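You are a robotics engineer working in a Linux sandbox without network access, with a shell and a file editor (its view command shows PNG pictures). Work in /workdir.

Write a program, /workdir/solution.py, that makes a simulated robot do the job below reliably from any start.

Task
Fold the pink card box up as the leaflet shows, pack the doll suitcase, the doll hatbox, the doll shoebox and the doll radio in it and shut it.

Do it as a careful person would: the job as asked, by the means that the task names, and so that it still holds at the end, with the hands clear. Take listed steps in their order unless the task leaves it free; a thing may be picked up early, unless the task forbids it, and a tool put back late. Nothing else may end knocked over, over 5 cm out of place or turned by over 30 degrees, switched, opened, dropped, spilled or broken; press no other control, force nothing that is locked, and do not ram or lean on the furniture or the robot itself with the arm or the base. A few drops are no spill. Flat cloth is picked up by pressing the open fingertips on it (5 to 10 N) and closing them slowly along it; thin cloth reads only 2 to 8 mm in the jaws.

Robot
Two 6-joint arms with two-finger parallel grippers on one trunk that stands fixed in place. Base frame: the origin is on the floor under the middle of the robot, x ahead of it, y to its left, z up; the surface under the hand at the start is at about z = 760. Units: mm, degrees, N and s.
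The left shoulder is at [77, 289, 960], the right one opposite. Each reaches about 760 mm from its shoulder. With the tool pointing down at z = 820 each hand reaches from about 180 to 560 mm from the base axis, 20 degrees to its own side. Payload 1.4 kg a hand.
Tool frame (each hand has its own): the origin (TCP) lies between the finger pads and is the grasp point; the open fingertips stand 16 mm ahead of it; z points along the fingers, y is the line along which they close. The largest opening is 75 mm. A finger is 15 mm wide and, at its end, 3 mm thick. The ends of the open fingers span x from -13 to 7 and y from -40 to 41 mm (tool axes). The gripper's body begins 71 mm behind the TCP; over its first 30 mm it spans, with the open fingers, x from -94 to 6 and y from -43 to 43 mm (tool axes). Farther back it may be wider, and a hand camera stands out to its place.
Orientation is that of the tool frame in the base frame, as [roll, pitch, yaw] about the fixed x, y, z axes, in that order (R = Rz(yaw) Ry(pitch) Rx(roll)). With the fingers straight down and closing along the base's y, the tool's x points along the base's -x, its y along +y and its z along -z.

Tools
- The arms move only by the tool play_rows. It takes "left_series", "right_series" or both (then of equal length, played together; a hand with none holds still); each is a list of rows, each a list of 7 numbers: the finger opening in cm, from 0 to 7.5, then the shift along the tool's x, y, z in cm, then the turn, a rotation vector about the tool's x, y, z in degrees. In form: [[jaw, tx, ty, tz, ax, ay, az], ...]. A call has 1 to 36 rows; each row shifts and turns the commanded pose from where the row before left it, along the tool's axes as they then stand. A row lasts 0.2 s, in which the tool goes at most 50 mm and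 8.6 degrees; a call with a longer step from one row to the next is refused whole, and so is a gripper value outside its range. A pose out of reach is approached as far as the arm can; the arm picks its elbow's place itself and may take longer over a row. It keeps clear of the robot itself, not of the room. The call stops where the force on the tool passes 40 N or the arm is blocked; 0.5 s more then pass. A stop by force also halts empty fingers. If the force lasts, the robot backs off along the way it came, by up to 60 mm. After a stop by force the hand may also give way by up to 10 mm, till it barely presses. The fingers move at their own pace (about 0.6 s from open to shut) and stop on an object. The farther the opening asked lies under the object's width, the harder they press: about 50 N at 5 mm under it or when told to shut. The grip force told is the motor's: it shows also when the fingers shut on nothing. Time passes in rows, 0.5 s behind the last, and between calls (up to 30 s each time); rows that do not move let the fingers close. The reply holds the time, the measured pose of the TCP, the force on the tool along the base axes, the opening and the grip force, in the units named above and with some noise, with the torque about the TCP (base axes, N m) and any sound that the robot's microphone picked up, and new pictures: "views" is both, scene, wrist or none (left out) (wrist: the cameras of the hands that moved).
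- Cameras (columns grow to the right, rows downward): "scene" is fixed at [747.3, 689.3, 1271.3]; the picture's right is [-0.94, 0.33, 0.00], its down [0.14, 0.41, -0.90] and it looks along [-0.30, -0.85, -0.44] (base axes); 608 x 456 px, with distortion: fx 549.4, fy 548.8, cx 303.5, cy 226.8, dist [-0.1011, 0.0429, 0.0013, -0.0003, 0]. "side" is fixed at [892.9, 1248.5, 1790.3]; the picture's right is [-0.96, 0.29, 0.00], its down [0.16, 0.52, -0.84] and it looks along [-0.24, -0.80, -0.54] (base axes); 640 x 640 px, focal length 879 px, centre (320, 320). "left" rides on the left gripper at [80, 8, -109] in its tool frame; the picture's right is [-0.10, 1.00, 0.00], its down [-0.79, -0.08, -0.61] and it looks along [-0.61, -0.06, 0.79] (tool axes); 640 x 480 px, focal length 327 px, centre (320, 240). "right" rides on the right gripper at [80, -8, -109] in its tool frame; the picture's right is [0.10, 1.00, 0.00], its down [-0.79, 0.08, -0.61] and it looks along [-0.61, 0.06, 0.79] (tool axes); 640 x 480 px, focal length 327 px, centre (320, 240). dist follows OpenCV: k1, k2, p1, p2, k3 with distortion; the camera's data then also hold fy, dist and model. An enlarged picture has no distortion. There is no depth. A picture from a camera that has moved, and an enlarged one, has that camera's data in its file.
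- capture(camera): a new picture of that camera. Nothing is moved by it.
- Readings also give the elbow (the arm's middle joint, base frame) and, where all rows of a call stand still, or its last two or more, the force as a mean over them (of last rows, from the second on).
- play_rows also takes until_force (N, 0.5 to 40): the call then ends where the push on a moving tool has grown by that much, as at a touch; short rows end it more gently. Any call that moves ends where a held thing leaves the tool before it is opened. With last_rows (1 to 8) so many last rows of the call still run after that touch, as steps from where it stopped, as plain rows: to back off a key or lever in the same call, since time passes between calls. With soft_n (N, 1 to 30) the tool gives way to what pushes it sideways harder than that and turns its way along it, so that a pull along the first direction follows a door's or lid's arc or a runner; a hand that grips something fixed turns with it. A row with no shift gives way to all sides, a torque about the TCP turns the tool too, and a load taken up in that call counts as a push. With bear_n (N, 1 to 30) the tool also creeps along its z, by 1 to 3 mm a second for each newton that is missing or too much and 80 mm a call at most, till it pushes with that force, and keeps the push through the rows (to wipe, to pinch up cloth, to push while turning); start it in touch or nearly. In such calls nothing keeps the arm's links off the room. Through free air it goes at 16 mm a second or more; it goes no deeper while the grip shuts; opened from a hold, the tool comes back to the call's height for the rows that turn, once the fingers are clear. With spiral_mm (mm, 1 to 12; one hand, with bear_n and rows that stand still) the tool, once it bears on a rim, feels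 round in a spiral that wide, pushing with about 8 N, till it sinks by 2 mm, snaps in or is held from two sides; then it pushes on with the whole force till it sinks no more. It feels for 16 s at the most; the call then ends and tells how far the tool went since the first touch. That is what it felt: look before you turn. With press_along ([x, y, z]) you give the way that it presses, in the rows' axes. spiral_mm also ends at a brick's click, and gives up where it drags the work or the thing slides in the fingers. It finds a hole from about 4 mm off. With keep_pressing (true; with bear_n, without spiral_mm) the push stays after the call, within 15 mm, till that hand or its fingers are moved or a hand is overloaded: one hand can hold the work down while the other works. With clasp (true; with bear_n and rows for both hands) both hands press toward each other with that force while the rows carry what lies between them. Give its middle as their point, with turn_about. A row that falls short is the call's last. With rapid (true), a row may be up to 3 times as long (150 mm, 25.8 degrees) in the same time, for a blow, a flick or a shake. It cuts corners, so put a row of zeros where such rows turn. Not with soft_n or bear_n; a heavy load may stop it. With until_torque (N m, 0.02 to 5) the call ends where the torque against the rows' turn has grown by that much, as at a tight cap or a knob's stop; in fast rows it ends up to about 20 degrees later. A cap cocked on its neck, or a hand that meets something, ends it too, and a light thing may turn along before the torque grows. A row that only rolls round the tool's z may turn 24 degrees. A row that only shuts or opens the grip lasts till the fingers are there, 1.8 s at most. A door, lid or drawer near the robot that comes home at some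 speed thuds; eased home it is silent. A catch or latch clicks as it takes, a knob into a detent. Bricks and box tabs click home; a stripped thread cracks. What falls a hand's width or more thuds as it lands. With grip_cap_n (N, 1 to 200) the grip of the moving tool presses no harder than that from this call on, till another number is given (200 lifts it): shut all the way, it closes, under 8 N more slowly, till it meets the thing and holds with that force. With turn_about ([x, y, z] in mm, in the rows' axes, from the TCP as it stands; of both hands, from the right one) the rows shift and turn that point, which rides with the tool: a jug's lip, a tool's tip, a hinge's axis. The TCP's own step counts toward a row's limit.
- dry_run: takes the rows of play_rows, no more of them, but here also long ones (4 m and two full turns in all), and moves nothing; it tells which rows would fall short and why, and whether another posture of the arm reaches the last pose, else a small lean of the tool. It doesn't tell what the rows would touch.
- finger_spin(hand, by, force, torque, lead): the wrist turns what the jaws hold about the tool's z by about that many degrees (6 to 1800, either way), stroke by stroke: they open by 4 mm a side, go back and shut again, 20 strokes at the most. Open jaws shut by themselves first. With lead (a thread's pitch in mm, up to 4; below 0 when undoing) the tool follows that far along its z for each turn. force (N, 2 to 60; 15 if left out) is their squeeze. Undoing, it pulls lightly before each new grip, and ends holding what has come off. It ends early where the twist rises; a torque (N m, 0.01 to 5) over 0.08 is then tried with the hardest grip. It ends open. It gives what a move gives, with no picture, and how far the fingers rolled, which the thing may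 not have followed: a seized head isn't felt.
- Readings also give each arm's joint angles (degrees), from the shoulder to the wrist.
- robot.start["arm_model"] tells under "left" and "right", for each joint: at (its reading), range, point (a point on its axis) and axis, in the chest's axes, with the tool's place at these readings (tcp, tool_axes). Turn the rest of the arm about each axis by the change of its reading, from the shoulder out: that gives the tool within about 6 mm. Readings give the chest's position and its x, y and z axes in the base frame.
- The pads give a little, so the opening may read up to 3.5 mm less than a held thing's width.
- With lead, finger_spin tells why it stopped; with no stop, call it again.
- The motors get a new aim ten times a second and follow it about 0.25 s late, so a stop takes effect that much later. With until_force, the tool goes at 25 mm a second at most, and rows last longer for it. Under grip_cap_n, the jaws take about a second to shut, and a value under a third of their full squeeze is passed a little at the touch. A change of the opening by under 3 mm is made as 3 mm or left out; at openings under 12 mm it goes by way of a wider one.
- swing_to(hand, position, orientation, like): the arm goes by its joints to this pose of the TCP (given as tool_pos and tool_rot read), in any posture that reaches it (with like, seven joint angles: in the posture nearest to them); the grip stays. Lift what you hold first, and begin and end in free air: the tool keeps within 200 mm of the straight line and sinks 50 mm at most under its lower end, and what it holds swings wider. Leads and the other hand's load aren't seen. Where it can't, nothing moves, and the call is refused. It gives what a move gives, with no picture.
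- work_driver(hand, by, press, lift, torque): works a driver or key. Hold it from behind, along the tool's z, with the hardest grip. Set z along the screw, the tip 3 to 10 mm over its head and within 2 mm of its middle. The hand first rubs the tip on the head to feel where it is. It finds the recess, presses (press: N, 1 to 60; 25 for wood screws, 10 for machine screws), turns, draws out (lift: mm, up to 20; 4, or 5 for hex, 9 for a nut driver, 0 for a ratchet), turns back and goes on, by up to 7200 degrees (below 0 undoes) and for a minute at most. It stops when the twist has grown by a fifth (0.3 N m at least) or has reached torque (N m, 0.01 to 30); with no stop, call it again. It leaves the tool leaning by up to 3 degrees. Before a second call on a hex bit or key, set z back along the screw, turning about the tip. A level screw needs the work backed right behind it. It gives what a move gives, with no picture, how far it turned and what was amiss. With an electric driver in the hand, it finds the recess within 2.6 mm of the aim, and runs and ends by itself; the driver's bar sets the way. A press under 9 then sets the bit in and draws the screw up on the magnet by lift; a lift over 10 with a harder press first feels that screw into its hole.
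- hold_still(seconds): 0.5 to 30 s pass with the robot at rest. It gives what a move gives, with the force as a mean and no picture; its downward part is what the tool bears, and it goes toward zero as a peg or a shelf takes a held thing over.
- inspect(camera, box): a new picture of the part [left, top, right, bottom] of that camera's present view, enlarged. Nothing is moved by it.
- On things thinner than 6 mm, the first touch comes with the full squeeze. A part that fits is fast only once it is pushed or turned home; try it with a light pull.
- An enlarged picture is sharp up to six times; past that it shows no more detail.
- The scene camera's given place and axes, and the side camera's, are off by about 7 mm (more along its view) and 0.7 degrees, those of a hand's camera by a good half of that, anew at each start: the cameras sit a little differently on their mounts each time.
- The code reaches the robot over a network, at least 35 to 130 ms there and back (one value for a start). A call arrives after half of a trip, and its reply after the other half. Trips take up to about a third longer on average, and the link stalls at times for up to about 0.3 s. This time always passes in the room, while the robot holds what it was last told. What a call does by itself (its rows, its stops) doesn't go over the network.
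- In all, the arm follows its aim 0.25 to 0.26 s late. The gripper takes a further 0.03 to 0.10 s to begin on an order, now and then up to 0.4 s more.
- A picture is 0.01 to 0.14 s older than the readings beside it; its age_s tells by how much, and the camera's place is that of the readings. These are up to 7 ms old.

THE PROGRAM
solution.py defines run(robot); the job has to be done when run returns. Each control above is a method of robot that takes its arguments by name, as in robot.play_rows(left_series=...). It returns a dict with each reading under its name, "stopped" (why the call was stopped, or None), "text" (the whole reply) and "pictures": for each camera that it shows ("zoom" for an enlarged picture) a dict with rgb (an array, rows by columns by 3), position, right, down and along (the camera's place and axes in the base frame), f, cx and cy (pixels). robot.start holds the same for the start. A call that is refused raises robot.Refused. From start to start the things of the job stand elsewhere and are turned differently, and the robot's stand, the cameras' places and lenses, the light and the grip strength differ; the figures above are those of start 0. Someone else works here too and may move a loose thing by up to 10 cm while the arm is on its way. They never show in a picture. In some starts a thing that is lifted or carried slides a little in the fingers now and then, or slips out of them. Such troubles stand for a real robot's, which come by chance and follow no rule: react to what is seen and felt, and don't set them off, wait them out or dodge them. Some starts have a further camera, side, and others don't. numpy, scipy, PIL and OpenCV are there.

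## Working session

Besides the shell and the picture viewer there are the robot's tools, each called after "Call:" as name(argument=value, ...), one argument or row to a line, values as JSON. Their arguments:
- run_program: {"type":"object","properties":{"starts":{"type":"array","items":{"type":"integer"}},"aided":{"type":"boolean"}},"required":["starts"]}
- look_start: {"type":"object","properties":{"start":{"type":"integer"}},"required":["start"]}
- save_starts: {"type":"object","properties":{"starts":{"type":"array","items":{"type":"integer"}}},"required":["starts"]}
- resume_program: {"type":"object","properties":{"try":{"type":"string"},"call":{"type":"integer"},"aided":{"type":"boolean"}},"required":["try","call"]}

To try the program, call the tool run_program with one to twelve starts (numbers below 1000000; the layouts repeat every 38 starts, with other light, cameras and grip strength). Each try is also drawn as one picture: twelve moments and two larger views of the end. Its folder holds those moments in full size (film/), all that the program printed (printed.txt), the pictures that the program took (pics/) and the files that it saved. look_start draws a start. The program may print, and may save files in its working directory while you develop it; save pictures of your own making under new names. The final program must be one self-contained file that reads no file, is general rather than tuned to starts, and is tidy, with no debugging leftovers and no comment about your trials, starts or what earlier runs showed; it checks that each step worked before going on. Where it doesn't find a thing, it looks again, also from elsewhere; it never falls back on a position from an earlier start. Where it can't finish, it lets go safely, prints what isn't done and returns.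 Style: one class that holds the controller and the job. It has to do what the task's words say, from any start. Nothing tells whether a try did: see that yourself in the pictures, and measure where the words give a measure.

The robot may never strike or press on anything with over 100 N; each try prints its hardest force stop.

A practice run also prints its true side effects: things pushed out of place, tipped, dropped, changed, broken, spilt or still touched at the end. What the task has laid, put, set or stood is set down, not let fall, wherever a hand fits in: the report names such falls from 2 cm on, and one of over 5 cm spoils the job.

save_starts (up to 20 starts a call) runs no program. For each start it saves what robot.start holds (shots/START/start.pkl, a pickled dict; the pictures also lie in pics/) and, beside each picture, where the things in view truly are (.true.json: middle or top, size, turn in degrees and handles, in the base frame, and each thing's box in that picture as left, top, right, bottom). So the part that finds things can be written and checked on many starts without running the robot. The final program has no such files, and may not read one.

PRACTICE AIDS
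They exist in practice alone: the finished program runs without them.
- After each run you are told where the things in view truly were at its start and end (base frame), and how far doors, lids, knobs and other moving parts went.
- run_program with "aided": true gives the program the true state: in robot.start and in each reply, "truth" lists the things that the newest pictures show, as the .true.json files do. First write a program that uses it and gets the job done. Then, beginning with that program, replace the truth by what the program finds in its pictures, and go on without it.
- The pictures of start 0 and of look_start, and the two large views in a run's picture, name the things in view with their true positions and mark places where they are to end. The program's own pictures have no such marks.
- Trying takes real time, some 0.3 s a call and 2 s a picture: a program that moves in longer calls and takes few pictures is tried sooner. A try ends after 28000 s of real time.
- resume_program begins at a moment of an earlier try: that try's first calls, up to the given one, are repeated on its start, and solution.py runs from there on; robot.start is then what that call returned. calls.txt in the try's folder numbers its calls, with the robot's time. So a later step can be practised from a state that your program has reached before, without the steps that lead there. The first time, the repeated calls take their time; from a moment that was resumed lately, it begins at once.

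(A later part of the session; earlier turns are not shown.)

```bash
cd /workdir/src; sed -n 1,420p b_core.py
```

```text
# The estimate: the box's x, y and yaw; its creases; for each arm the joint offsets, the camera's mount and the
# foot's place; each fixed camera's error; and the play of the joints in the newest picture.
BOX, CREASES = np.arange(3), np.arange(3, 18)
ARM = {'left': np.arange(18, 35), 'right': np.arange(35, 52)}
FIXED = {'scene': np.arange(52, 58), 'side': np.arange(58, 64)}
PLAY = np.arange(64, 70)
PARK = np.array([-10, -22, 92, 75, 90, 0.])
PLAY_SPREAD = np.array([.12, .06, .06, .1, .1, .1])


class GivenUp(Exception):
    """The job can't be finished."""


class Trouble(Exception):
    """A step can't be done."""


class OutOfReach(Trouble):
    """A step can't be done where the box stands."""


class Stopped(Trouble):
    """A move was stopped on its way."""


class Moved(Trouble):
    """A thing isn't where a step was planned for."""


class BoxJob:
    def __init__(self, robot):
        self.robot, self.reply = robot, robot.start
        self.random = np.random.default_rng(0)
        self.x = np.zeros(70)
        spread = np.r_[15, 15, 2, [.2] * 15, ([2] * 6 + [4, 4, 9] + [.5] * 3 + [5, 5, 3, .2, .2]) * 2,
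                       [7, 7, 12, .7, .7, .7] * 2, PLAY_SPREAD]
        self.P = np.diag(spread ** 2)
        self.aim = {hand: forward(hand, self.reading(hand)) for hand in SIDE}
        self.goal = {hand: self.reading(hand) for hand in SIDE}
        self.jaw = {hand: 75.0 for hand in SIDE}
        self.drag = {hand: np.array([.25, .55, .5, .38, .38, .35]) for hand in SIDE}
        self.force = {hand: np.zeros(3) for hand in SIDE}
        self.field = self.table = self.hold = None
        self.items, self.white, self.fixed, self.clicks = {}, {}, {}, 0

    # ------------------------------------------------------------ where things are

    def reading(self, hand):
        return np.array(self.reply[hand + '_joint angles'], float)[[0, 1, 3, 4, 5, 6]]

    def opening(self, hand):
        return float(self.reply[hand + '_grip_width'])

    def angle(self, name):
        return self.x[CREASES[NUMBER[name]]]

    def angles(self, **changes):
        angles = self.x[CREASES]
        for name, angle in changes.items():
            angles[NUMBER[name]] = angle
        return angles

    def shape(self, anchor='base', **changes):
        """The panels' frames after these changes of the creases, if one panel stays where it is."""
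        (turns, shifts), (old_turns, old_shifts) = panel_frames(self.angles(**changes)), panel_frames(self.angles())
        k = NUMBER[anchor]
        back = old_turns[k] @ turns[k].T
        return back @ turns, (shifts - shifts[k]) @ back.T + old_shifts[k]

    def supposing(self, pose=None, **creases):
        """A stand-in for planning, in which the box has another pose or shape."""
        job = copy(self)
        job.x, job.items, job.hold = self.x.copy(), dict(self.items), None
        job.x[CREASES] = self.angles(**creases)
        job.shift_box(self.x[BOX] if pose is None else pose)
        return job

    def box_frame(self, x=None):
        x = self.x if x is None else x
        return about(Z, x[2]), np.array([x[0], x[1], TABLE])

    def arm_frame(self, hand, x=None):
        """Turn and shift from the frame in which an arm's joints are reckoned to the box frame."""
        x = self.x if x is None else x
        axes, origin = self.box_frame(x)
        error = x[ARM[hand]]
        tilt = turn([*error[15:], 0])
        return axes.T @ tilt, axes.T @ (arm_foot(hand) - tilt @ arm_foot(hand) + error[12:15] - origin)

    def tool(self, hand, q=None, x=None):
        """The tool's true place and axes in the box frame, at these joint readings."""
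        x = self.x if x is None else x
        axes, shift = self.arm_frame(hand, x)
        place, tool = forward(hand, (self.reading(hand) if q is None else q) + x[ARM[hand][:6]])
        return place @ axes.T + shift, axes @ tool

    def joints(self, hand, place, tool):
        """The joint readings that put the tool at poses of the box frame, and the room left in reach."""
        axes, shift = self.arm_frame(hand)
        q, room = inverse(hand, (place - shift) @ axes, axes.T @ tool)
        q = q - self.x[ARM[hand][:6]]
        return q, np.minimum(room, np.minimum(q - LIMITS[:, 0], LIMITS[:, 1] - q).min(-1))

    def mount(self, hand, x):
        axes, place = MOUNT[hand]
        return axes @ turn(x[ARM[hand][9:12]]), place + axes @ x[ARM[hand][6:9]]

    def camera(self, picture, x):
        """A picture's camera in the box frame."""
        name = picture['name']
        if name in SIDE:
            place, tool = self.tool(name, picture['joints'][name] + x[PLAY], x)
            axes, offset = self.mount(name, x)
            return tool @ axes, place + tool @ offset
        (axes, place), (box, origin) = picture['told'], self.box_frame(x)
        return box.T @ axes @ turn(x[FIXED[name][3:]]), box.T @ (place + axes @ x[FIXED[name][:3]] - origin)

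    def arm_balls(self, hand, q, opening):
        """Centres (box frame) and radii of the balls that outline an arm."""
        axes, shift = self.arm_frame(hand)
        place, tool, points, directions = chain(hand, q + self.x[ARM[hand][:6]])
        balls, (links, radii) = hand_balls(round(opening)), link_balls(points, directions, SIDE[hand])
        centres = np.concatenate([place[..., None, :] + balls[:, :3] @ np.swapaxes(tool, -1, -2), links], -2)
        return centres @ axes.T + shift, np.r_[balls[:, 3], radii]

    # ------------------------------------------------------------ seeing

    def shoot(self, name, box=None):
        if box is None:
            return self.develop(name, self.robot.capture(camera=name)['pictures'][name])
        return self.develop(name, self.robot.inspect(camera=name, box=[int(v) for v in box])['pictures']['zoom'])

    def develop(self, name, picture):
        image = cv2.GaussianBlur(picture['rgb'].astype(np.float32), (0, 0), .6)
        if name not in self.white:
            self.white[name] = white_of(image)
        return dict(picture, name=name, image=np.float32(image / self.white[name]), told=told_camera(picture),
                    joints={hand: self.reading(hand) for hand in SIDE},
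                    openings={hand: self.opening(hand) for hand in SIDE})

    def arm_mask(self, picture, x):
        """The pixels that the arms may cover."""
        axes, eye = self.camera(picture, x)
        mask = np.zeros(picture['rgb'].shape[:2], np.uint8)
        for hand in SIDE:
            q, opening = picture['joints'][hand], picture['openings'][hand]
            place, tool = self.tool(hand, q, x)
            own = hand == picture['name']
            for side in (1, -1):
                seen = (finger_points(side, opening) @ tool.T + place - eye) @ axes
                for piece in np.concatenate([seen[:-1], seen[1:]], 1):
                    if piece[:, 2].min() > 10:
                        cv2.fillConvexPoly(mask, cv2.convexHull(np.int32(project(picture, piece))), 1)
            centres, radii = self.arm_balls(hand, q, opening)
            for centre, radius in zip((centres - eye) @ axes, radii):
                if radius > 0 and centre[2] > 2 * radius and not (own and radius > 15):
                    cv2.circle(mask, np.int32(project(picture, centre)).tolist(),
                               int(1.3 * radius * picture['f'] / centre[2]), 1, -1)
        return cv2.dilate(mask, np.ones((9, 9), np.uint8))

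    def view(self, picture):
        """A picture with its camera in the base frame and the pixels that the arms leave free."""
        (axes, eye), (box, origin) = self.camera(picture, self.x), self.box_frame()
        return SimpleNamespace(picture=picture, image=picture['image'], axes=box @ axes, eye=origin + box @ eye,
                               free=self.arm_mask(picture, self.x) == 0)

    def card_cover(self, views, pose, angles):
        return cover(views, in_room(np.array([pose]), card_points(panel_frames(angles)))[0], CARD[:, 0])

    def find_box(self, pictures):
        """Finds the box anywhere on the table, and gives the area of card that bears this out."""
        views = [self.view(picture) for picture in pictures]
        masks = [card_colour(view.image) for view in views]
        votes = ndimage.gaussian_filter(matches(views, masks) ** 2, 12)
        spot, angles = GROUND[np.unravel_index(votes.argmax(), votes.shape)], self.angles()
        views = [weighed(view, mask, spot, 4) for view, mask in zip(views, masks)]
        starts = [np.r_[(spot - about(Z, yaw) @ card_points(self.shape()).mean(0))[:2], yaw] for yaw in range(0, 360, 30)]
        fits = [climb(lambda pose: self.card_cover(views, pose, angles), start, [24, 24, 12], 1) for start in starts]
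        fits = [climb(lambda pose: self.card_cover(views, pose, angles), pose, [6, 6, 3], 2)
                for _, pose in sorted(fits, key=lambda fit: -fit[0])[:5]]
        area, self.x[BOX] = max(fits, key=lambda fit: fit[0])
        self.forget(BOX, [15, 15, 2])
        return area

    def find_items(self, pictures):
        """Finds each item by its colour and size. Things that lie together are preferred."""
        views, scores = [self.view(picture) for picture in pictures], {}
        for name, (_, hue) in ITEMS.items():
            votes = matches(views, [grown(bright_colour(view.image, hue), 3, -3) > 0 for view in views])
            scores[name] = ndimage.gaussian_filter(votes, 2) - 2 * ndimage.gaussian_filter(votes, 9)
        company = sum(grown(score.clip(0), 28) for score in scores.values())
        for name, score in scores.items():
            spot = GROUND[np.unravel_index((score * company).argmax(), score.shape)]
            self.fit_item(name, views, np.r_[spot[:2], 0, 4])

    def fit_item(self, name, views, pose, reach=45):
        """Fits an item's outline to its colour near a pose, and tells whether it is there."""
        middle, shown, area = np.r_[pose[:2], TABLE + pose[3] + 9], [], 0
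        around = middle + reach * np.array([[cos(a), sin(a), z] for a in range(0, 360, 30) for z in (-.3, .3)])
        for view in views:
            near = silhouette(view, around, np.zeros(len(around)))
            coloured = grown(bright_colour(view.image, ITEMS[name][1]) & near, -1, 1) > 0
            blobs = cv2.findContours(np.uint8(grown(coloured, 6)), cv2.RETR_EXTERNAL, cv2.CHAIN_APPROX_SIMPLE)[0]
            if blobs:
                coloured &= cv2.fillPoly(np.zeros(near.shape, np.uint8), [max(blobs, key=cv2.contourArea)], 1) > 0
                filled = cv2.fillConvexPoly(np.zeros(near.shape, np.uint8), cv2.convexHull(np.int32(np.argwhere(coloured)[:, ::-1])), 1)
                shown.append(weighed(view, filled > 0, middle, 1))
                area = max(area, shown[-1].weights.clip(0).sum())
        if area < 500:
            return False

        def score(place):
            return cover(shown, item_points(name, np.r_[place, pose[3]]), np.zeros(len(item_points(name, pose))))

        start = max((np.r_[pose[:2] + step, 0] for step in product(np.arange(25 - reach, reach - 24, 20), repeat=2)), key=score)
        fits = [climb(score, start + yaw * Z, [8, 8, 16], 4) for yaw in (pose[2], pose[2] + 60, pose[2] - 60)]
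        value, place = max(fits, key=lambda fit: fit[0])
        self.items[name] = np.r_[place[:2], pose[2] + (name != 'hatbox') * ((place[2] - pose[2] + 90) % 180 - 90), pose[3]]
        return value > .5 * area

    def map_room(self, pictures):
        """Finds the bare table top around the flat blank, and how high the things on it may reach."""
        views, blank = [self.view(picture) for picture in pictures], in_room(self.x[None, BOX], card_points(self.shape()))[0]
        layers, marks = [], []
        for view in views:
            light = np.log(cv2.GaussianBlur(view.image, (0, 0), .8) + 25)
            card = grown(grown(silhouette(view, blank, CARD[:, 0]), 3) * card_colour(view.image), 4)
            busy = (np.linalg.norm(grown(light, 1) - grown(light, -1), axis=2) > .13) | (np.ptp(light, axis=2) > .22)
            layers.append(np.dstack([view.free, view.free * grown(busy & view.free & (card == 0), 9, -9, 2)]))
            grey = light.mean(2)
            wires = grown(grey - cv2.medianBlur(cv2.medianBlur(grey, 5), 5), 2)
            mark = lookup(view, np.dstack([view.free, grown(grey, 2) - grown(grey, -2), wires]), GROUND + 2 * Z)
            mark = np.ma.array(mark, mask=np.repeat(mark[..., :1] < .99, 3, 2))
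            marks.append(mark - np.percentile(mark.compressed().reshape(-1, 3), 30, axis=0))
        heights, solid = 0, True
        for z in range(0, 280, 10):
            count = cv2.GaussianBlur(sum(lookup(view, layer, GROUND + z * Z) for view, layer in zip(views, layers)), (0, 0), 1)
            solid = solid & (count[..., 1] > .7 * count[..., 0] - .3)
            heights = np.where(solid, 1.1 * z + 22, heights)
        card = np.zeros(heights.shape)
        card[cells(blank[:, :2])] = 1
        card = grown(card, 4, -4)
        heights = grown(heights * (card == 0), 4, -4) * grown(heights > 0, 4, -6, 2) * (card == 0)
        items = np.min([np.linalg.norm(GROUND[..., :2] - pose[:2], axis=-1) for pose in self.items.values()], 0)
        self.field = distance_field(np.minimum(heights, 12 + 4 * np.maximum(items - 80, 0)))
        _, edges, wires = np.moveaxis(np.ma.median(np.ma.array(marks), 0).filled(1), -1, 0)
        marked = (grown(ndimage.gaussian_filter(edges, .7) > .02, -1, 1) > 0) | (edges > .07) | (ndimage.gaussian_filter(wires, .7) > .005)
        patches = ndimage.label(grown(~marked & (grown(card, 3) == 0), -2, 2))[0]
        beside = in_room(self.x[None, BOX], np.array([(x, y, 0) for x in (-180, 180) for y in range(-40, 260, 10)], float))[0]
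        bare = np.isin(patches, patches[cells(beside[:, :2])]) & (patches > 0)
        self.table = inside((bare | (grown(card, 5) > 0)) & (heights == 0))

    def edge_marks(self, picture, x, reach, mask):
        """Finds the card's cut edges near where the estimate x puts them."""
        axes, eye = self.camera(picture, x)
        frames = panel_frames(x[CREASES])
        k = EDGES[:, 0].astype(int)
        turns, shifts = frames[0][k], frames[1][k]
        normal = turns[:, :, 2]
        facing = (normal * unit(eye - apply(turns, np.c_[EDGES[:, 1:3], 0 * k + 1.5]) - shifts)).sum(1)
        flat = np.c_[EDGES[:, 1:3], np.where(facing > 0, 3., 0.)]
        points, outward = apply(turns, flat) + shifts, apply(turns[:, :, :2], EDGES[:, 3:5])

        def pixel(p):
            return project(picture, (p - eye) @ axes)

        at = pixel(points)
        along = unit(pixel(points + np.cross(normal, outward)) - at)
        across = np.c_[along[:, 1], -along[:, 0]]
        across *= np.sign((across * (pixel(points + outward) - at)).sum(1))[:, None]
        cut = ((pixel(points - 3 * normal * np.sign(facing)[:, None]) - at) * across).sum(1)
        use = (abs(facing) > .2) & ((points - eye) @ axes[:, 2] > 30) & (at > 3).all(1) & \
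              (at < np.array(mask.shape[::-1]) - 4).all(1)
        use &= ~card_between(frames, eye, points - 2 * outward, k) & ~card_between(frames, eye, points, k)
        use &= (cut > 1.5) | (k == 0) | ~card_between(frames, eye, points + 2.5 * outward, k, 9)
        use[use] = mask[at[use, 1].astype(int), at[use, 0].astype(int)] == 0
        if not use.any():
            return None
        k, flat, at, along, across = k[use], flat[use], at[use], along[use], across[use]
        steps = np.arange(-reach - 4, reach + 4.01, .5)
        grid = at[:, None] + steps[:, None] * across[:, None]
        colour = sum(sample(picture['image'], grid + j * along[:, None]) for j in (-1, 0, 1)) / 3
        pink = colour[..., 0] - colour[..., 1]
        fall, inside = pink[:, 6:-10] - pink[:, 10:-6], pink[:, 2:-14]
        good = (inside > .14 * colour[:, 2:-14, 0]) & (inside > 14) & \
               (np.minimum(pink[:, 11:-5], pink[:, 13:-3]) < .72 * inside) & (sample(mask, grid)[:, 12:-4] == 0)
        score = np.where(good, fall / np.maximum(inside, 1), 0)
        peak = (score >= np.roll(score, 1, 1)) & (score > np.roll(score, -1, 1)) & (score > .16)
        peak[:, [0, -1]] = False
        weight = np.where(peak, np.minimum(score, .4) * np.exp(-.5 * (steps[8:-8] / (.8 * reach)) ** 2), 0)
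        found, best = weight.max(1) > 0, np.clip(weight.argmax(1), 1, fall.shape[1] - 2)
        a, b, c = (fall[np.arange(len(k)), best + j] for j in (-1, 0, 1))
        offset = steps[8:-8][best] + .5 * np.clip(.5 * (a - c) / np.minimum(a - 2 * b + c, -1e-6), -1, 1)
        return dict(panel=k[found], flat=flat[found], across=across[found], sought=k,
                    pixel=(at + offset[:, None] * across)[found])

    def edge_misses(self, picture, x, marks):
        """How far the estimate x misses the marks, in pixels, and how that changes with x."""
        axes, eye = self.camera(picture, x)
        turns, shifts = panel_frames(x[CREASES])
        k = marks['panel']
        points = apply(turns[k], marks['flat']) + shifts[k]

        def miss(p):
            return ((project(picture, (p - eye) @ axes) - marks['pixel']) * marks['across']).sum(1)

        misses = miss(points)
        slope = np.stack([miss(points + .01 * e) - misses for e in (X, Y, Z)], 1) / .01
        by_camera = -np.c_[slope, np.radians(np.cross(points - eye, slope))]
        name = picture['name']
        free = np.r_[BOX, ARM[name], PLAY] if name in SIDE else np.r_[BOX, FIXED[name]]
        J = np.zeros((len(k), len(x)))
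        for i in free:
            moved_axes, moved_eye = self.camera(picture, x + .01 * (np.arange(len(x)) == i))
            change = moved_axes @ axes.T
            J[:, i] = by_camera @ np.r_[moved_eye - eye, np.degrees(change[[2, 0, 1], [1, 2, 0]])] / .01
        for j, (_, point, axis, *_) in enumerate(PANELS.values()):
            swing = np.cross(turns[j] @ axis, points - turns[j] @ point - shifts[j])
            J[:, CREASES[j]] = np.radians((slope * swing).sum(1)) * CARRIED[k, j]
        return misses, J

    def fit(self, picture, x, reaches, mask):
        """Fits the estimate to a picture, beginning at x. Gives a score, the estimate, its information and the marks."""
        known = np.linalg.inv(self.P)
        for reach in reaches:
            marks = self.edge_marks(picture, x, reach, mask)
            if marks is None or len(marks['panel']) < 8:
                return -np.inf, x, known, None
            misses, J = self.edge_misses(picture, x, marks)
            for scale in np.maximum(.6, reach / np.array([3, 5, 7, 9])):
                weight = .25 / (1 + (misses / scale) ** 2) ** 2 / scale ** 2
                information = known + J.T * weight @ J
                step = -np.linalg.solve(information, J.T @ (weight * misses) + known @ (x - self.x))
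                x, misses = x + step, misses + J @ step
        marks['misses'] = misses
        return np.exp(-misses ** 2).sum() - (x - self.x) @ known @ (x - self.x), x, information, marks

    def study(self, picture, tries=1):
        """Takes a picture's edges into the estimate."""
        self.forget(PLAY, PLAY_SPREAD)
        self.x[PLAY] = 0
        mask = self.arm_mask(picture, self.x)
        starts = [self.x] + list(self.random.multivariate_normal(self.x, self.P * .6, tries - 1))
        reaches = (20, 12, 6, 3, 3) if tries > 1 else (10, 6, 3, 3)
        _, x, information, marks = max((self.fit(picture, x, reaches, mask) for x in starts), key=lambda fit: fit[0])
        if marks is not None:
            self.x, self.P = x, np.linalg.inv(information)
        return marks

    def study_fingers(self, hand, pictures):
        """The open fingertips, which stay dark in all of a hand's own pictures, tell where its camera sits."""
        pictures = [picture for picture in pictures if picture['name'] == hand]
        bright = np.sort([picture['rgb'].max(2) for picture in pictures], 0)[-2]
        for side in (1, -1):
            def pixel(x):
                axes, place = self.mount(hand, x)
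                return project(pictures[0], ([7, side * (pictures[0]['openings'][hand] / 2 + 1.3), 13.2] - place) @ axes)

            tip = fingertip(bright, pixel(0 * self.x) + [0, 4])
            if tip is not None:
                self.measure(lambda x: pixel(x) - tip, ARM[hand][6:12], .5)

    def measure(self, miss, free, spread):
        """Takes a measurement into the estimate, unless it is too unlikely."""
        misses = np.atleast_1d(miss(self.x))
        J = np.zeros((len(misses), len(self.x)))
        for i in free:
            J[:, i] = (miss(self.x + .01 * (np.arange(len(self.x)) == i)) - misses) / .01
        expected = J @ self.P @ J.T + spread ** 2 * np.eye(len(misses))
        if misses @ np.linalg.solve(expected, misses) > 12 + 2 * len(misses):
            return False
        gain = self.P @ J.T @ np.linalg.inv(expected)
        self.x, self.P = self.x - gain @ misses, self.P - gain @ expected @ gain.T
        return True

    def forget(self, which, spread):
        self.P[which], self.P[:, which] = 0, 0
        self.P[which, which] = np.square(spread)

    def doubt(self, which, spread):
        self.P[which, which] += np.square(spread)

    # ------------------------------------------------------------ keeping clear

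    def card_gaps(self, centres, radii, frames, skip):
        """The least distance of balls from the table and from each panel."""
        gaps = {'table': (centres[..., 2] - radii).min(-1)}
        columns, radii = np.moveaxis(centres, -1, 0).astype(np.float32, 'C'), np.float32(radii)
        for k, name in enumerate(NAMES):
            if name not in skip:
                corners = PANELS[name][3] @ frames[0][k][:, :2].T + frames[1][k]
                middle, half = np.float32([(corners.max(0) + corners.min(0)) / 2, np.ptp(corners, axis=0) / 2 + 3])
                beyond = reduce(np.maximum, [abs(columns[i] - middle[i]) - half[i] for i in range(3)]) - radii
                near = beyond < 20
                beyond[near] = panel_gap(frames, name, centres[near]) - np.broadcast_to(radii, near.shape)[near]
                gaps[name] = beyond.min(-1)
        return gaps

    def item_gap(self, name, points):
        """About how far points of the base frame are from an item."""
        pose, size = self.items[name], np.array(ITEMS[name][0])
        x, y, z = np.moveaxis(abs((points - [*pose[:2], TABLE + pose[3] + size[2] / 2]) @ about(Z, pose[2])), -1, 0)
        beside = np.hypot(x, y) - size[0] / 2 if name == 'hatbox' else np.maximum(x - size[0] / 2, y - size[1] / 2)
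        return np.maximum(beside, z - size[2] / 2)

    def room_gaps(self, points):
        """Distance of points of the base frame from the things around and the items that are still to be packed."""
        loose = [self.item_gap(name, points).clip(0) for name in self.items if not self.packed(name)]
        return reduce(np.minimum, loose, self.field[cells(points)])

    def gaps(self, hand, q, opening, frames=None, skip=(), other=None):
        """The arm's least distance from the table, the card, the things around and the other arm."""
        centres, radii = self.arm_balls(hand, q, opening)
        fingers, radii = radii == 0, radii + LOOSE
        gaps = self.card_gaps(centres, radii, frames or panel_frames(self.angles()), skip)
        axes, origin = self.box_frame()
        world = centres @ axes.T + origin
```

```bash
cd /workdir/src; sed -n 420,643p b_core.py; cat d_dev.py e19.py
```

```text
        world = centres @ axes.T + origin
        around = self.field[cells(world)] - radii
        gaps['room'] = around[..., ~fingers if 'low things' in skip else slice(None)].min(-1)
        low = world[..., 2] - radii < TABLE + 60
        for name in self.items.keys() - set(skip):
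            gaps[name] = np.full(low.shape, 35.)
            gaps[name][low] = self.item_gap(name, world[low]) - np.broadcast_to(radii, low.shape)[low]
            gaps[name] = gaps[name].min(-1)
        if 'arm' not in skip:
            other = (self.reading(OTHER[hand]), self.jaw[OTHER[hand]]) if other is None else other
            gaps['arm'] = self.apart(hand, q, opening, *other)
        return gaps

    def apart(self, hand, q, opening, other_q, other_opening):
        """The least distance between the arms."""
        (mine, radii), (theirs, _) = self.arm_balls(hand, q, opening), self.arm_balls(OTHER[hand], other_q, other_opening)
        big = (radii > 0) | (np.arange(len(radii)) % 9 == 0)
        mine, theirs, radii = np.float32(mine[..., big, :]), np.float32(theirs[..., big, :]), np.float32(radii + LOOSE)[big]
        squares = (mine ** 2).sum(-1)[..., None] + (theirs ** 2).sum(-1)[..., None, :] - 2 * mine @ np.swapaxes(theirs, -1, -2)
        return (np.sqrt(np.maximum(squares, 0)) - radii[:, None] - radii).min((-1, -2))

    def clearance(self, hand, q, opening, **options):
        return np.min(list(self.gaps(hand, q, opening, **options).values()), 0)

    def way_between(self, hand, start, end, opening, margin, other, tries):
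        """Joint readings of a free way from start to end, through as few stops as can be found."""
        def free(a, b):
            q = np.linspace(a, b, int(abs(b - a).max() / 2.5) + 2)
            ease = np.minimum(abs(q - start).max(1) / 2 + ends[0], abs(q - end).max(1) / 2 + ends[1])
            return (self.clearance(hand, q, opening, other=other) >= np.minimum(margin, ease)).all()

        ends = self.clearance(hand, np.array([start, end]), opening, other=other) - 1
        if self.apart(hand, end, opening, *other) < 3:
            return None
        if free(start, end):
            return [end]
        trees = [[[start]], [[end]]]
        for count in range(tries):
            tree, facing = trees[count % 2], trees[1 - count % 2]
            branch = tree[self.random.integers(len(tree))]
            stop = branch[-1] + self.random.random() * .5 * (facing[0][0] - branch[-1]) + \
                self.random.random() * (self.random.normal(size=6) * [10, 8, 12, 20, 20, 30] - [0, 15, 0, 0, 0, 0])
            stop = np.clip(stop, LIMITS[:, 0] + 6, LIMITS[:, 1] - 6)
            if inverse(hand, *forward(hand, stop))[1] < 3 or abs(inverse(hand, *forward(hand, stop))[0] - stop).max() > .1 \
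                    or not free(branch[-1], stop):
                continue
            tree.append(branch + [stop])
            for rest in sorted(facing, key=lambda b: len(b) * 30 + abs(b[-1] - stop).max())[:3]:
                if free(stop, rest[-1]):
                    way = tree[-1] + rest[::-1]
                    return (way[::-1] if count % 2 else way)[1:]
        return None

    # ------------------------------------------------------------ moving

    def rows(self, hand, goals, jaws, extra=None):
        """Rows that lead the joints through these readings, with an allowance for their friction."""
        rows, last = [], self.goal[hand]
        for i, (goal, jaw) in enumerate(zip(goals, jaws)):
            order = goal + self.drag[hand] * np.clip((goal - last) / .06, -1, 1) + (0 if extra is None else extra[i])
            (place, axes), (old_place, old_axes) = forward(hand, np.clip(order, *(LIMITS + [1, -1]).T)), self.aim[hand]
            swing = turn_of(old_axes.T @ axes)
            count = int(max(np.linalg.norm(place - old_place) / 48, np.linalg.norm(swing) / 8.4)) + 1
            for j in range(count):
                shift = (old_axes @ turn(swing * j / count)).T @ (place - old_place) / count
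                rows.append([float(v) for v in (np.clip(jaw, 0, 75) / 10, *shift / 10, *swing / count)])
            self.aim[hand], last = (place, axes), goal
        self.goal[hand], self.jaw[hand] = last, float(jaws[-1])
        return rows

    def play(self, hand, goals, jaw=None, extra=None, **options):
        goals = np.reshape(goals, (-1, 6))
        rows = self.rows(hand, goals, np.broadcast_to(self.jaw[hand] if jaw is None else jaw, len(goals)), extra)
        if not all(self.send(hand, rows[i:i + 36], **options) for i in range(0, len(rows), 36)):
            raise Stopped(f"the {hand} arm was stopped: {self.reply['stopped'] or 'out of reach'}")

    def send(self, hand, rows, **options):
        """Plays rows and tells whether they ran to their end. After a stop, both hands rest where they have got to."""
        self.reply = self.robot.play_rows(**{hand + '_series': rows}, **options)
        self.clicks += self.reply['text'].count('click')
        halted = list(SIDE) if self.reply['stopped'] else [hand] * ('out of reach' in self.reply['text'])
        for hand in halted:
            self.aim[hand], self.goal[hand], self.force[hand] = forward(hand, self.reading(hand)), self.reading(hand), 0 * Z
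        return not halted

    def clamp(self, hand, jaw, force=200):
        """Moves the fingers alone, and gives the opening that they come to."""
        for _ in range(3):
            if self.send(hand, [[float(jaw) / 10, 0, 0, 0, 0, 0, 0]] * 2, grip_cap_n=force):
                break
        self.jaw[hand] = float(jaw)
        return self.opening(hand)

    def travel(self, hand, way, jaw):
        """Takes a hand through free air, by way of these joint readings."""
        stops = [self.reading(hand), *way]
        goals = []
        for a, b in zip(stops[:-1], stops[1:]):
            places, axes = forward(hand, np.linspace(a, b, 9))
            length = np.linalg.norm(np.diff(places, axis=0), axis=1).max() * 8
            swing = np.linalg.norm(turn_of(np.swapaxes(axes[:-1], 1, 2) @ axes[1:]), axis=1).max() * 8
            count = int(max(length / 34, swing / 6)) + 2
            share = np.linspace(0, 1, count + 1)[1:, None]
            goals += list(a + (b - a) * (share - .1 * sin(360 * share)))
        self.play(hand, goals, jaw)

    def push(self, hand, q, force, tip=(0, 0, 15)):
        """What to add to joint readings so that a point of the tool pushes with a force (box frame)."""
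        place, axes = forward(hand, q)
        lever = jacobian(hand, q, (place + axes @ np.array(tip, float))[..., None, :])
        return np.degrees(apply(lever, np.asarray(force, float) @ self.arm_frame(hand)[0]) / STIFFNESS)

    def follow(self, hand, places, axes=None, jaws=None, forces=0., tip=(0, 0, 15), step=4, **options):
        """Leads the tool through poses of the box frame, while a point of it pushes with these forces."""
        places = np.reshape(places, (-1, 3))
        last = (*self.tool(hand, self.goal[hand]), self.jaw[hand], self.force[hand])
        keys = zip(places, np.broadcast_to(last[1] if axes is None else axes, (len(places), 3, 3)),
                   np.broadcast_to(last[2] if jaws is None else jaws, len(places)), np.broadcast_to(forces, places.shape))
        path = []
        for key in keys:
            swing = turn_of(key[1] @ last[1].T)
            length = max(np.linalg.norm(key[0] - last[0]), 1.5 * np.linalg.norm(swing), abs(key[2] - last[2]) / 2)
            for u in np.linspace(0, 1, int(max(length / step, np.linalg.norm(key[3] - last[3]) / 4)) + 2)[1:]:
                path.append([turn(u * swing) @ last[1] if i == 1 else last[i] + u * (key[i] - last[i]) for i in range(4)])
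            last = key
        places, axes, jaws, forces = map(np.array, zip(*path))
        goals, self.force[hand] = self.joints(hand, places, axes)[0], forces[-1]
        self.play(hand, goals, jaws, self.push(hand, goals, forces, tip), **options)

    def leans(self, most=60, count=6000):
        """Random tool axes that lean from straight down by no more than so much."""
        lean, bearing = most * np.sqrt(self.random.random(count)), self.random.uniform(0, 360, count)
        return turn(np.c_[cos(bearing), sin(bearing), 0 * lean] * lean[:, None]) @ \
            about(Z, self.random.uniform(0, 360, count)) @ DOWN

    # ------------------------------------------------------------ looking around

    def lookouts(self, hand, low, high, steep, count=60000):
        """Random joint readings with the fingers between two corners (box frame) and the camera looking down at
        least so steeply; and the camera's axes and place at each."""
        axes = self.leans(70, count)
        places = self.random.uniform(low, high, (count, 3))
        q, room = self.joints(hand, places, axes)
        eyes, axes = places + axes @ MOUNT[hand][1], axes @ MOUNT[hand][0]
        good = (room > 7) & (axes[:, 2, 2] < -sin(steep)) & (q[:, 1] > -40)
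        return q[good], axes[good], eyes[good]

    @staticmethod
    def in_sight(axes, eyes, points):
        """For each of a hand camera's poses, which points lie in the part of its picture that the hand leaves free."""
        x, y, z = np.moveaxis((points - eyes[:, None]) @ axes, -1, 0)
        return (abs(x) < .9 * z) & (y > -.68 * z) & (y < .12 * z)

    def survey(self, count=7):
        """Takes pictures of the table from high above it, with each hand."""
        feet = np.min([np.linalg.norm(GROUND - arm_foot(hand), axis=-1) for hand in SIDE], 0)
        self.field, pictures = distance_field(np.where(feet > 310, 300, 0)), []
        ground = np.array([(x, y, z) for x in range(-450, 451, 50) for y in range(-300, 451, 50) for z in (0, 150)], float)
        worth = np.exp(-(ground[:, :2] ** 2).sum(1) / 450 ** 2) * (in_room(self.x[None, BOX], ground)[0, :, 0] > 150)
        for hand in SIDE:
            self.travel(hand, [np.r_[self.reading(hand)[0], PARK[1:]]], 75)
        for hand in ('right', 'left'):
            self.bring({OTHER[hand]: (PARK, 75)})
            q, axes, eyes = (part[:800] for part in self.lookouts(hand, (-450, -450, 335), (450, 450, 390), 45))
            sight = self.in_sight(axes, eyes, ground) * (self.clearance(hand, q, 75) > 12)[:, None]
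            fresh = np.minimum(.2 + 2 * self.in_sight(axes, eyes, card_points(self.shape())).mean(1), 1)
            for _ in range(count):
                best = (sight @ worth * fresh * np.exp(-np.linalg.norm(q - self.reading(hand), axis=1) / 250)).argmax()
                worth *= 1 - .25 * sight[best]
                fresh *= 1 - np.exp(-((eyes - eyes[best]) ** 2).sum(1) / 90 ** 2)
                self.bring({hand: (q[best], 75)})
                pictures.append(self.shoot(hand))
        return pictures

    def calibrate(self, hand, count=4):
        """Looks at the blank from several sides and from near by, so that the estimate learns the arm's errors."""
        q, axes, eyes = self.lookouts(hand, (-170, -140, 70), (170, 140, 150), 35)
        q = q[self.in_sight(axes, eyes, card_points(self.shape())[::5]).mean(1) > .45][:200]
        q = q[self.clearance(hand, q, 75) > 35]
        apart = np.full(len(q), 1e3) - np.linalg.norm(q - self.reading(hand), axis=1)
        for _ in range(min(count, len(q))):
            best = apart.argmax()
            apart = np.minimum(apart, np.linalg.norm((q - q[best]) * [2, 1.5, 1, 1, 1.5, .6], axis=1))
            self.bring({hand: (q[best], 75)}, margin=25)
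            self.study(self.shoot(hand), tries=3)

    def look_around(self):
        """Finds the blank, the items and what stands around them, and learns the errors of arms and cameras."""
        first = [self.develop(name, picture) for name, picture in self.reply['pictures'].items()]
        self.fixed = {picture['name']: picture for picture in first if picture['name'] in FIXED}
        self.find_box(first)
        pictures = self.survey()
        for hand in SIDE:
            self.study_fingers(hand, pictures)
        self.bring({'left': (PARK, 75)})
        fixed = [self.shoot(name) for name in self.fixed]
        if self.find_box(fixed + pictures) < 1e5:
            raise Trouble("the blank isn't to be seen")
        for picture in fixed + sorted(pictures, key=self.card_shown, reverse=True):
            self.study(picture, tries=6)
        self.find_items(fixed + pictures)
        self.map_room(fixed + pictures)
        for hand in SIDE:
            self.calibrate(hand)
            self.bring({hand: (PARK, 75)})

    def card_shown(self, picture):
        marks = self.edge_marks(picture, self.x, 10, self.arm_mask(picture, self.x))
        return len(marks['sought']) if marks else 0

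    def close_up(self, name):
        """An enlarged picture of the box from a fixed camera."""
        picture = self.fixed[name]
        axes, eye = self.camera(picture, self.x)
        pixels, size = project(picture, (card_points(self.shape()) - eye) @ axes), np.array(picture['rgb'].shape[1::-1])
        half = np.minimum(max((np.ptp(pixels, axis=0) / 2 + 35) / [4, 3]) * np.array([4, 3]), size / 2)
        middle = np.clip((pixels.min(0) + pixels.max(0)) / 2, half, size - half)
        return self.shoot(name, [*middle - half, *middle + half])

    def look(self, **expected):
        """Brings the estimate up to date, after a step that should have left some creases at these angles."""
        self.x[CREASES] = self.angles(**expected)
        pictures = [self.close_up(name) for name in self.fixed] + [self.shoot(hand) for hand in SIDE]
        self.update(pictures, list(expected))


import pickle, time, os, inspect, traceback
np.set_printoptions(precision=1, suppress=True, linewidth=220)
TRUE = {'front': 'front wall', 'top': 'wall top', 'inner': 'inner wall', 'back': 'back wall', 'lid': 'lid', 'flap': 'lid flap',
        'sideR': 'right side', 'sideL': 'left side', 'earR': 'right front ear', 'earL': 'left front ear',
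        'rearR': 'right back ear', 'rearL': 'left back ear', 'wingR': 'right lid wing', 'wingL': 'left lid wing'}
T0 = time.time()


def slim(p):
    return {k: (cv2.imencode('.png', v)[1] if k == 'rgb' else v) for k, v in p.items() if k != 'image'}


class Spy:
    def __init__(self, robot, job):
        self.robot, self.job, self.start = robot, job, robot.start

    def __getattr__(self, name):
        def call(**k):
            r = getattr(self.robot, name)(**k); j = self.job
            j.calls += 1; j.take_truth(r)
            if name == 'play_rows':
                ex = [l for l in r['text'].split('\n') if l and not l.startswith(('t:', 'left_', 'right_', 'chest', 'stops so far')) and 'joints allow' not in l]
                if ex: j.say('   !!', j.calls, [e[:130] for e in ex], loud=not all(e.startswith('heard') for e in ex))
            return r
        return call


class Dev(BoxJob):
    cheat, record, quiet = True, True, True

    def __init__(self, robot):
        self.tr, self.calls, self.looks, self.shown = {}, 0, 0, {}
        super().__init__(Spy(robot, self))
        self.take_truth(robot.start)

    def say(self, *a, loud=False):
        with open('log.txt', 'a') as f: print(*a, file=f)
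        if loud or not self.quiet: print(*a)

    def trace(self, *a):
        self.say('     ', *a)

    def take_truth(self, reply):
        self.fresh = {t['name'].replace('pink card box', '').strip(): t for t in reply.get('truth', [])}
        self.tr.update(self.fresh)

    def ta(self):
        out = []
        for n, m in TRUE.items():
            if m in self.tr and abs(self.tr[m]['now'] - self.shown.get(n, 0)) > .9:
                self.shown[n] = self.tr[m]['now']; out.append(f"{n}={self.shown[n]:.0f}")
        if '' in self.tr and abs(self.tb() - self.shown.get('box', 0)).max() > 1.5:
            self.shown['box'] = self.tb(); out.append(f'box {self.tb()}')
        return ' '.join(out)

    def tb(self):
        t = self.tr['']; return np.array([*t['centre'][:2], t['yaw']])

    def true_angles(self):
        return np.array([self.tr[TRUE[n]]['now'] if TRUE.get(n) in self.tr else self.angle(n) for n in NAMES])

    def status(self, hand, tag='', tip=(0, 0, 15)):
        p, R = self.tool(hand); g, G = self.tool(hand, self.goal[hand])
        F = self.box_frame()[0].T @ np.array(self.reply[hand + '_contact_force'])
        self.say(f'{self.calls:3d} {tag} tip', p + R @ tip, 'err', p + R @ tip - g - G @ tip, 'F', F, 'w', self.opening(hand), self.ta(), f"t={self.reply['t']:.0f}/{time.time() - T0:.0f}")

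    def follow(self, hand, places, axes=None, jaws=None, forces=0., tip=(0, 0, 15), step=4, **options):
        who = inspect.stack()[1].function
        try: super().follow(hand, places, axes, jaws, forces, tip, step, **options)
        finally: self.status(hand, hand[0] + ' ' + who, tip)

    def choose(self, moves, busy=None):
        t = time.time(); r = super().choose(moves, busy); h, m, q, hold = r
        if inspect.stack()[1].function != 'can':
            self.say('   chose', h, 'q', q[1], f'lean {acos(-m.axes[1][2, 2]):.0f}', 'at', m.places[1], 'hold', hold and (hold.places[1], round(acos(-hold.axes[1][2, 2]))), f'{time.time() - t:.0f}s')
        return r

    def update(self, pictures, names):
        self.looks += 1
        if self.record:
            pickle.dump(dict(x=self.x, P=self.P, names=names, pics=[slim(p) for p in pictures], true=self.true_angles(), tb=self.tb() if '' in self.tr else None, white=self.white,
                             who=[f.function for f in inspect.stack()[2:4]], calls=self.calls), open(f'look{self.looks:03d}.pkl', 'wb'))
        if not self.cheat:
            return super().update(pictures, names)
        if not hasattr(self, 'tb0'): self.tb0 = self.x[BOX] - self.tb()
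        off = (self.x[BOX] - self.tb() - self.tb0 + 180) % 360 - 180
        if abs(off).max() > 4: self.x[BOX] -= off
        self.x[CREASES] = self.true_angles(); self.forget(CREASES, .5); self.doubt(BOX, [1, 1, .4])
        for p in pictures: self.study(p)
        self.say(f'   look {self.looks} box off', (self.x[BOX] - self.tb() - self.tb0 + 180) % 360 - 180, self.ta())
        self.x[CREASES] = self.true_angles()

    def slide(self, poses):
        self.say('   slide from', self.x[BOX], 'to', poses[-1], 'in', len(poses)); super().slide(poses)

    def advance(self, groups):
        self.save(f'at{self.calls:03d}.pkl')
        self.say(f'ADVANCE call {self.calls}', [s.name for s in groups[0]])
        try: super().advance(groups)
        except Trouble as e: self.say('TROUBLE', e); raise

    def save(self, name):
        if not self.record: return
        keep = {k: getattr(self, k) for k in ('x', 'P', 'aim', 'goal', 'jaw', 'items', 'calls', 'tr', 'force', 'hold', 'tb0', 'white', 'clicks', 'looks') if hasattr(self, k)}
        pickle.dump(keep, open(name, 'wb'))
        if not os.path.exists('room.pkl'):
            pickle.dump(dict(field=np.float16(self.field), table=self.table, fixed={n: slim(p) | dict(rgb=p['rgb']) for n, p in self.fixed.items()}), open('room.pkl', 'wb'))

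    def load(self, folder, call):
        self.__dict__.update(pickle.load(open(f'{folder}/at{call:03d}.pkl', 'rb'))); self.__dict__.update(pickle.load(open(f'{folder}/room.pkl', 'rb')))
        self.field = np.float32(self.field); self.take_truth(self.reply); self.look_around = lambda: None

    def go(self):
        try: self.work()
        except Exception: print(traceback.format_exc()[-900:])
        print(f"t={self.reply['t']:.0f} real {time.time() - T0:.0f} cpu {time.process_time():.0f}")


def run(robot):
    Dev(robot).go()
```

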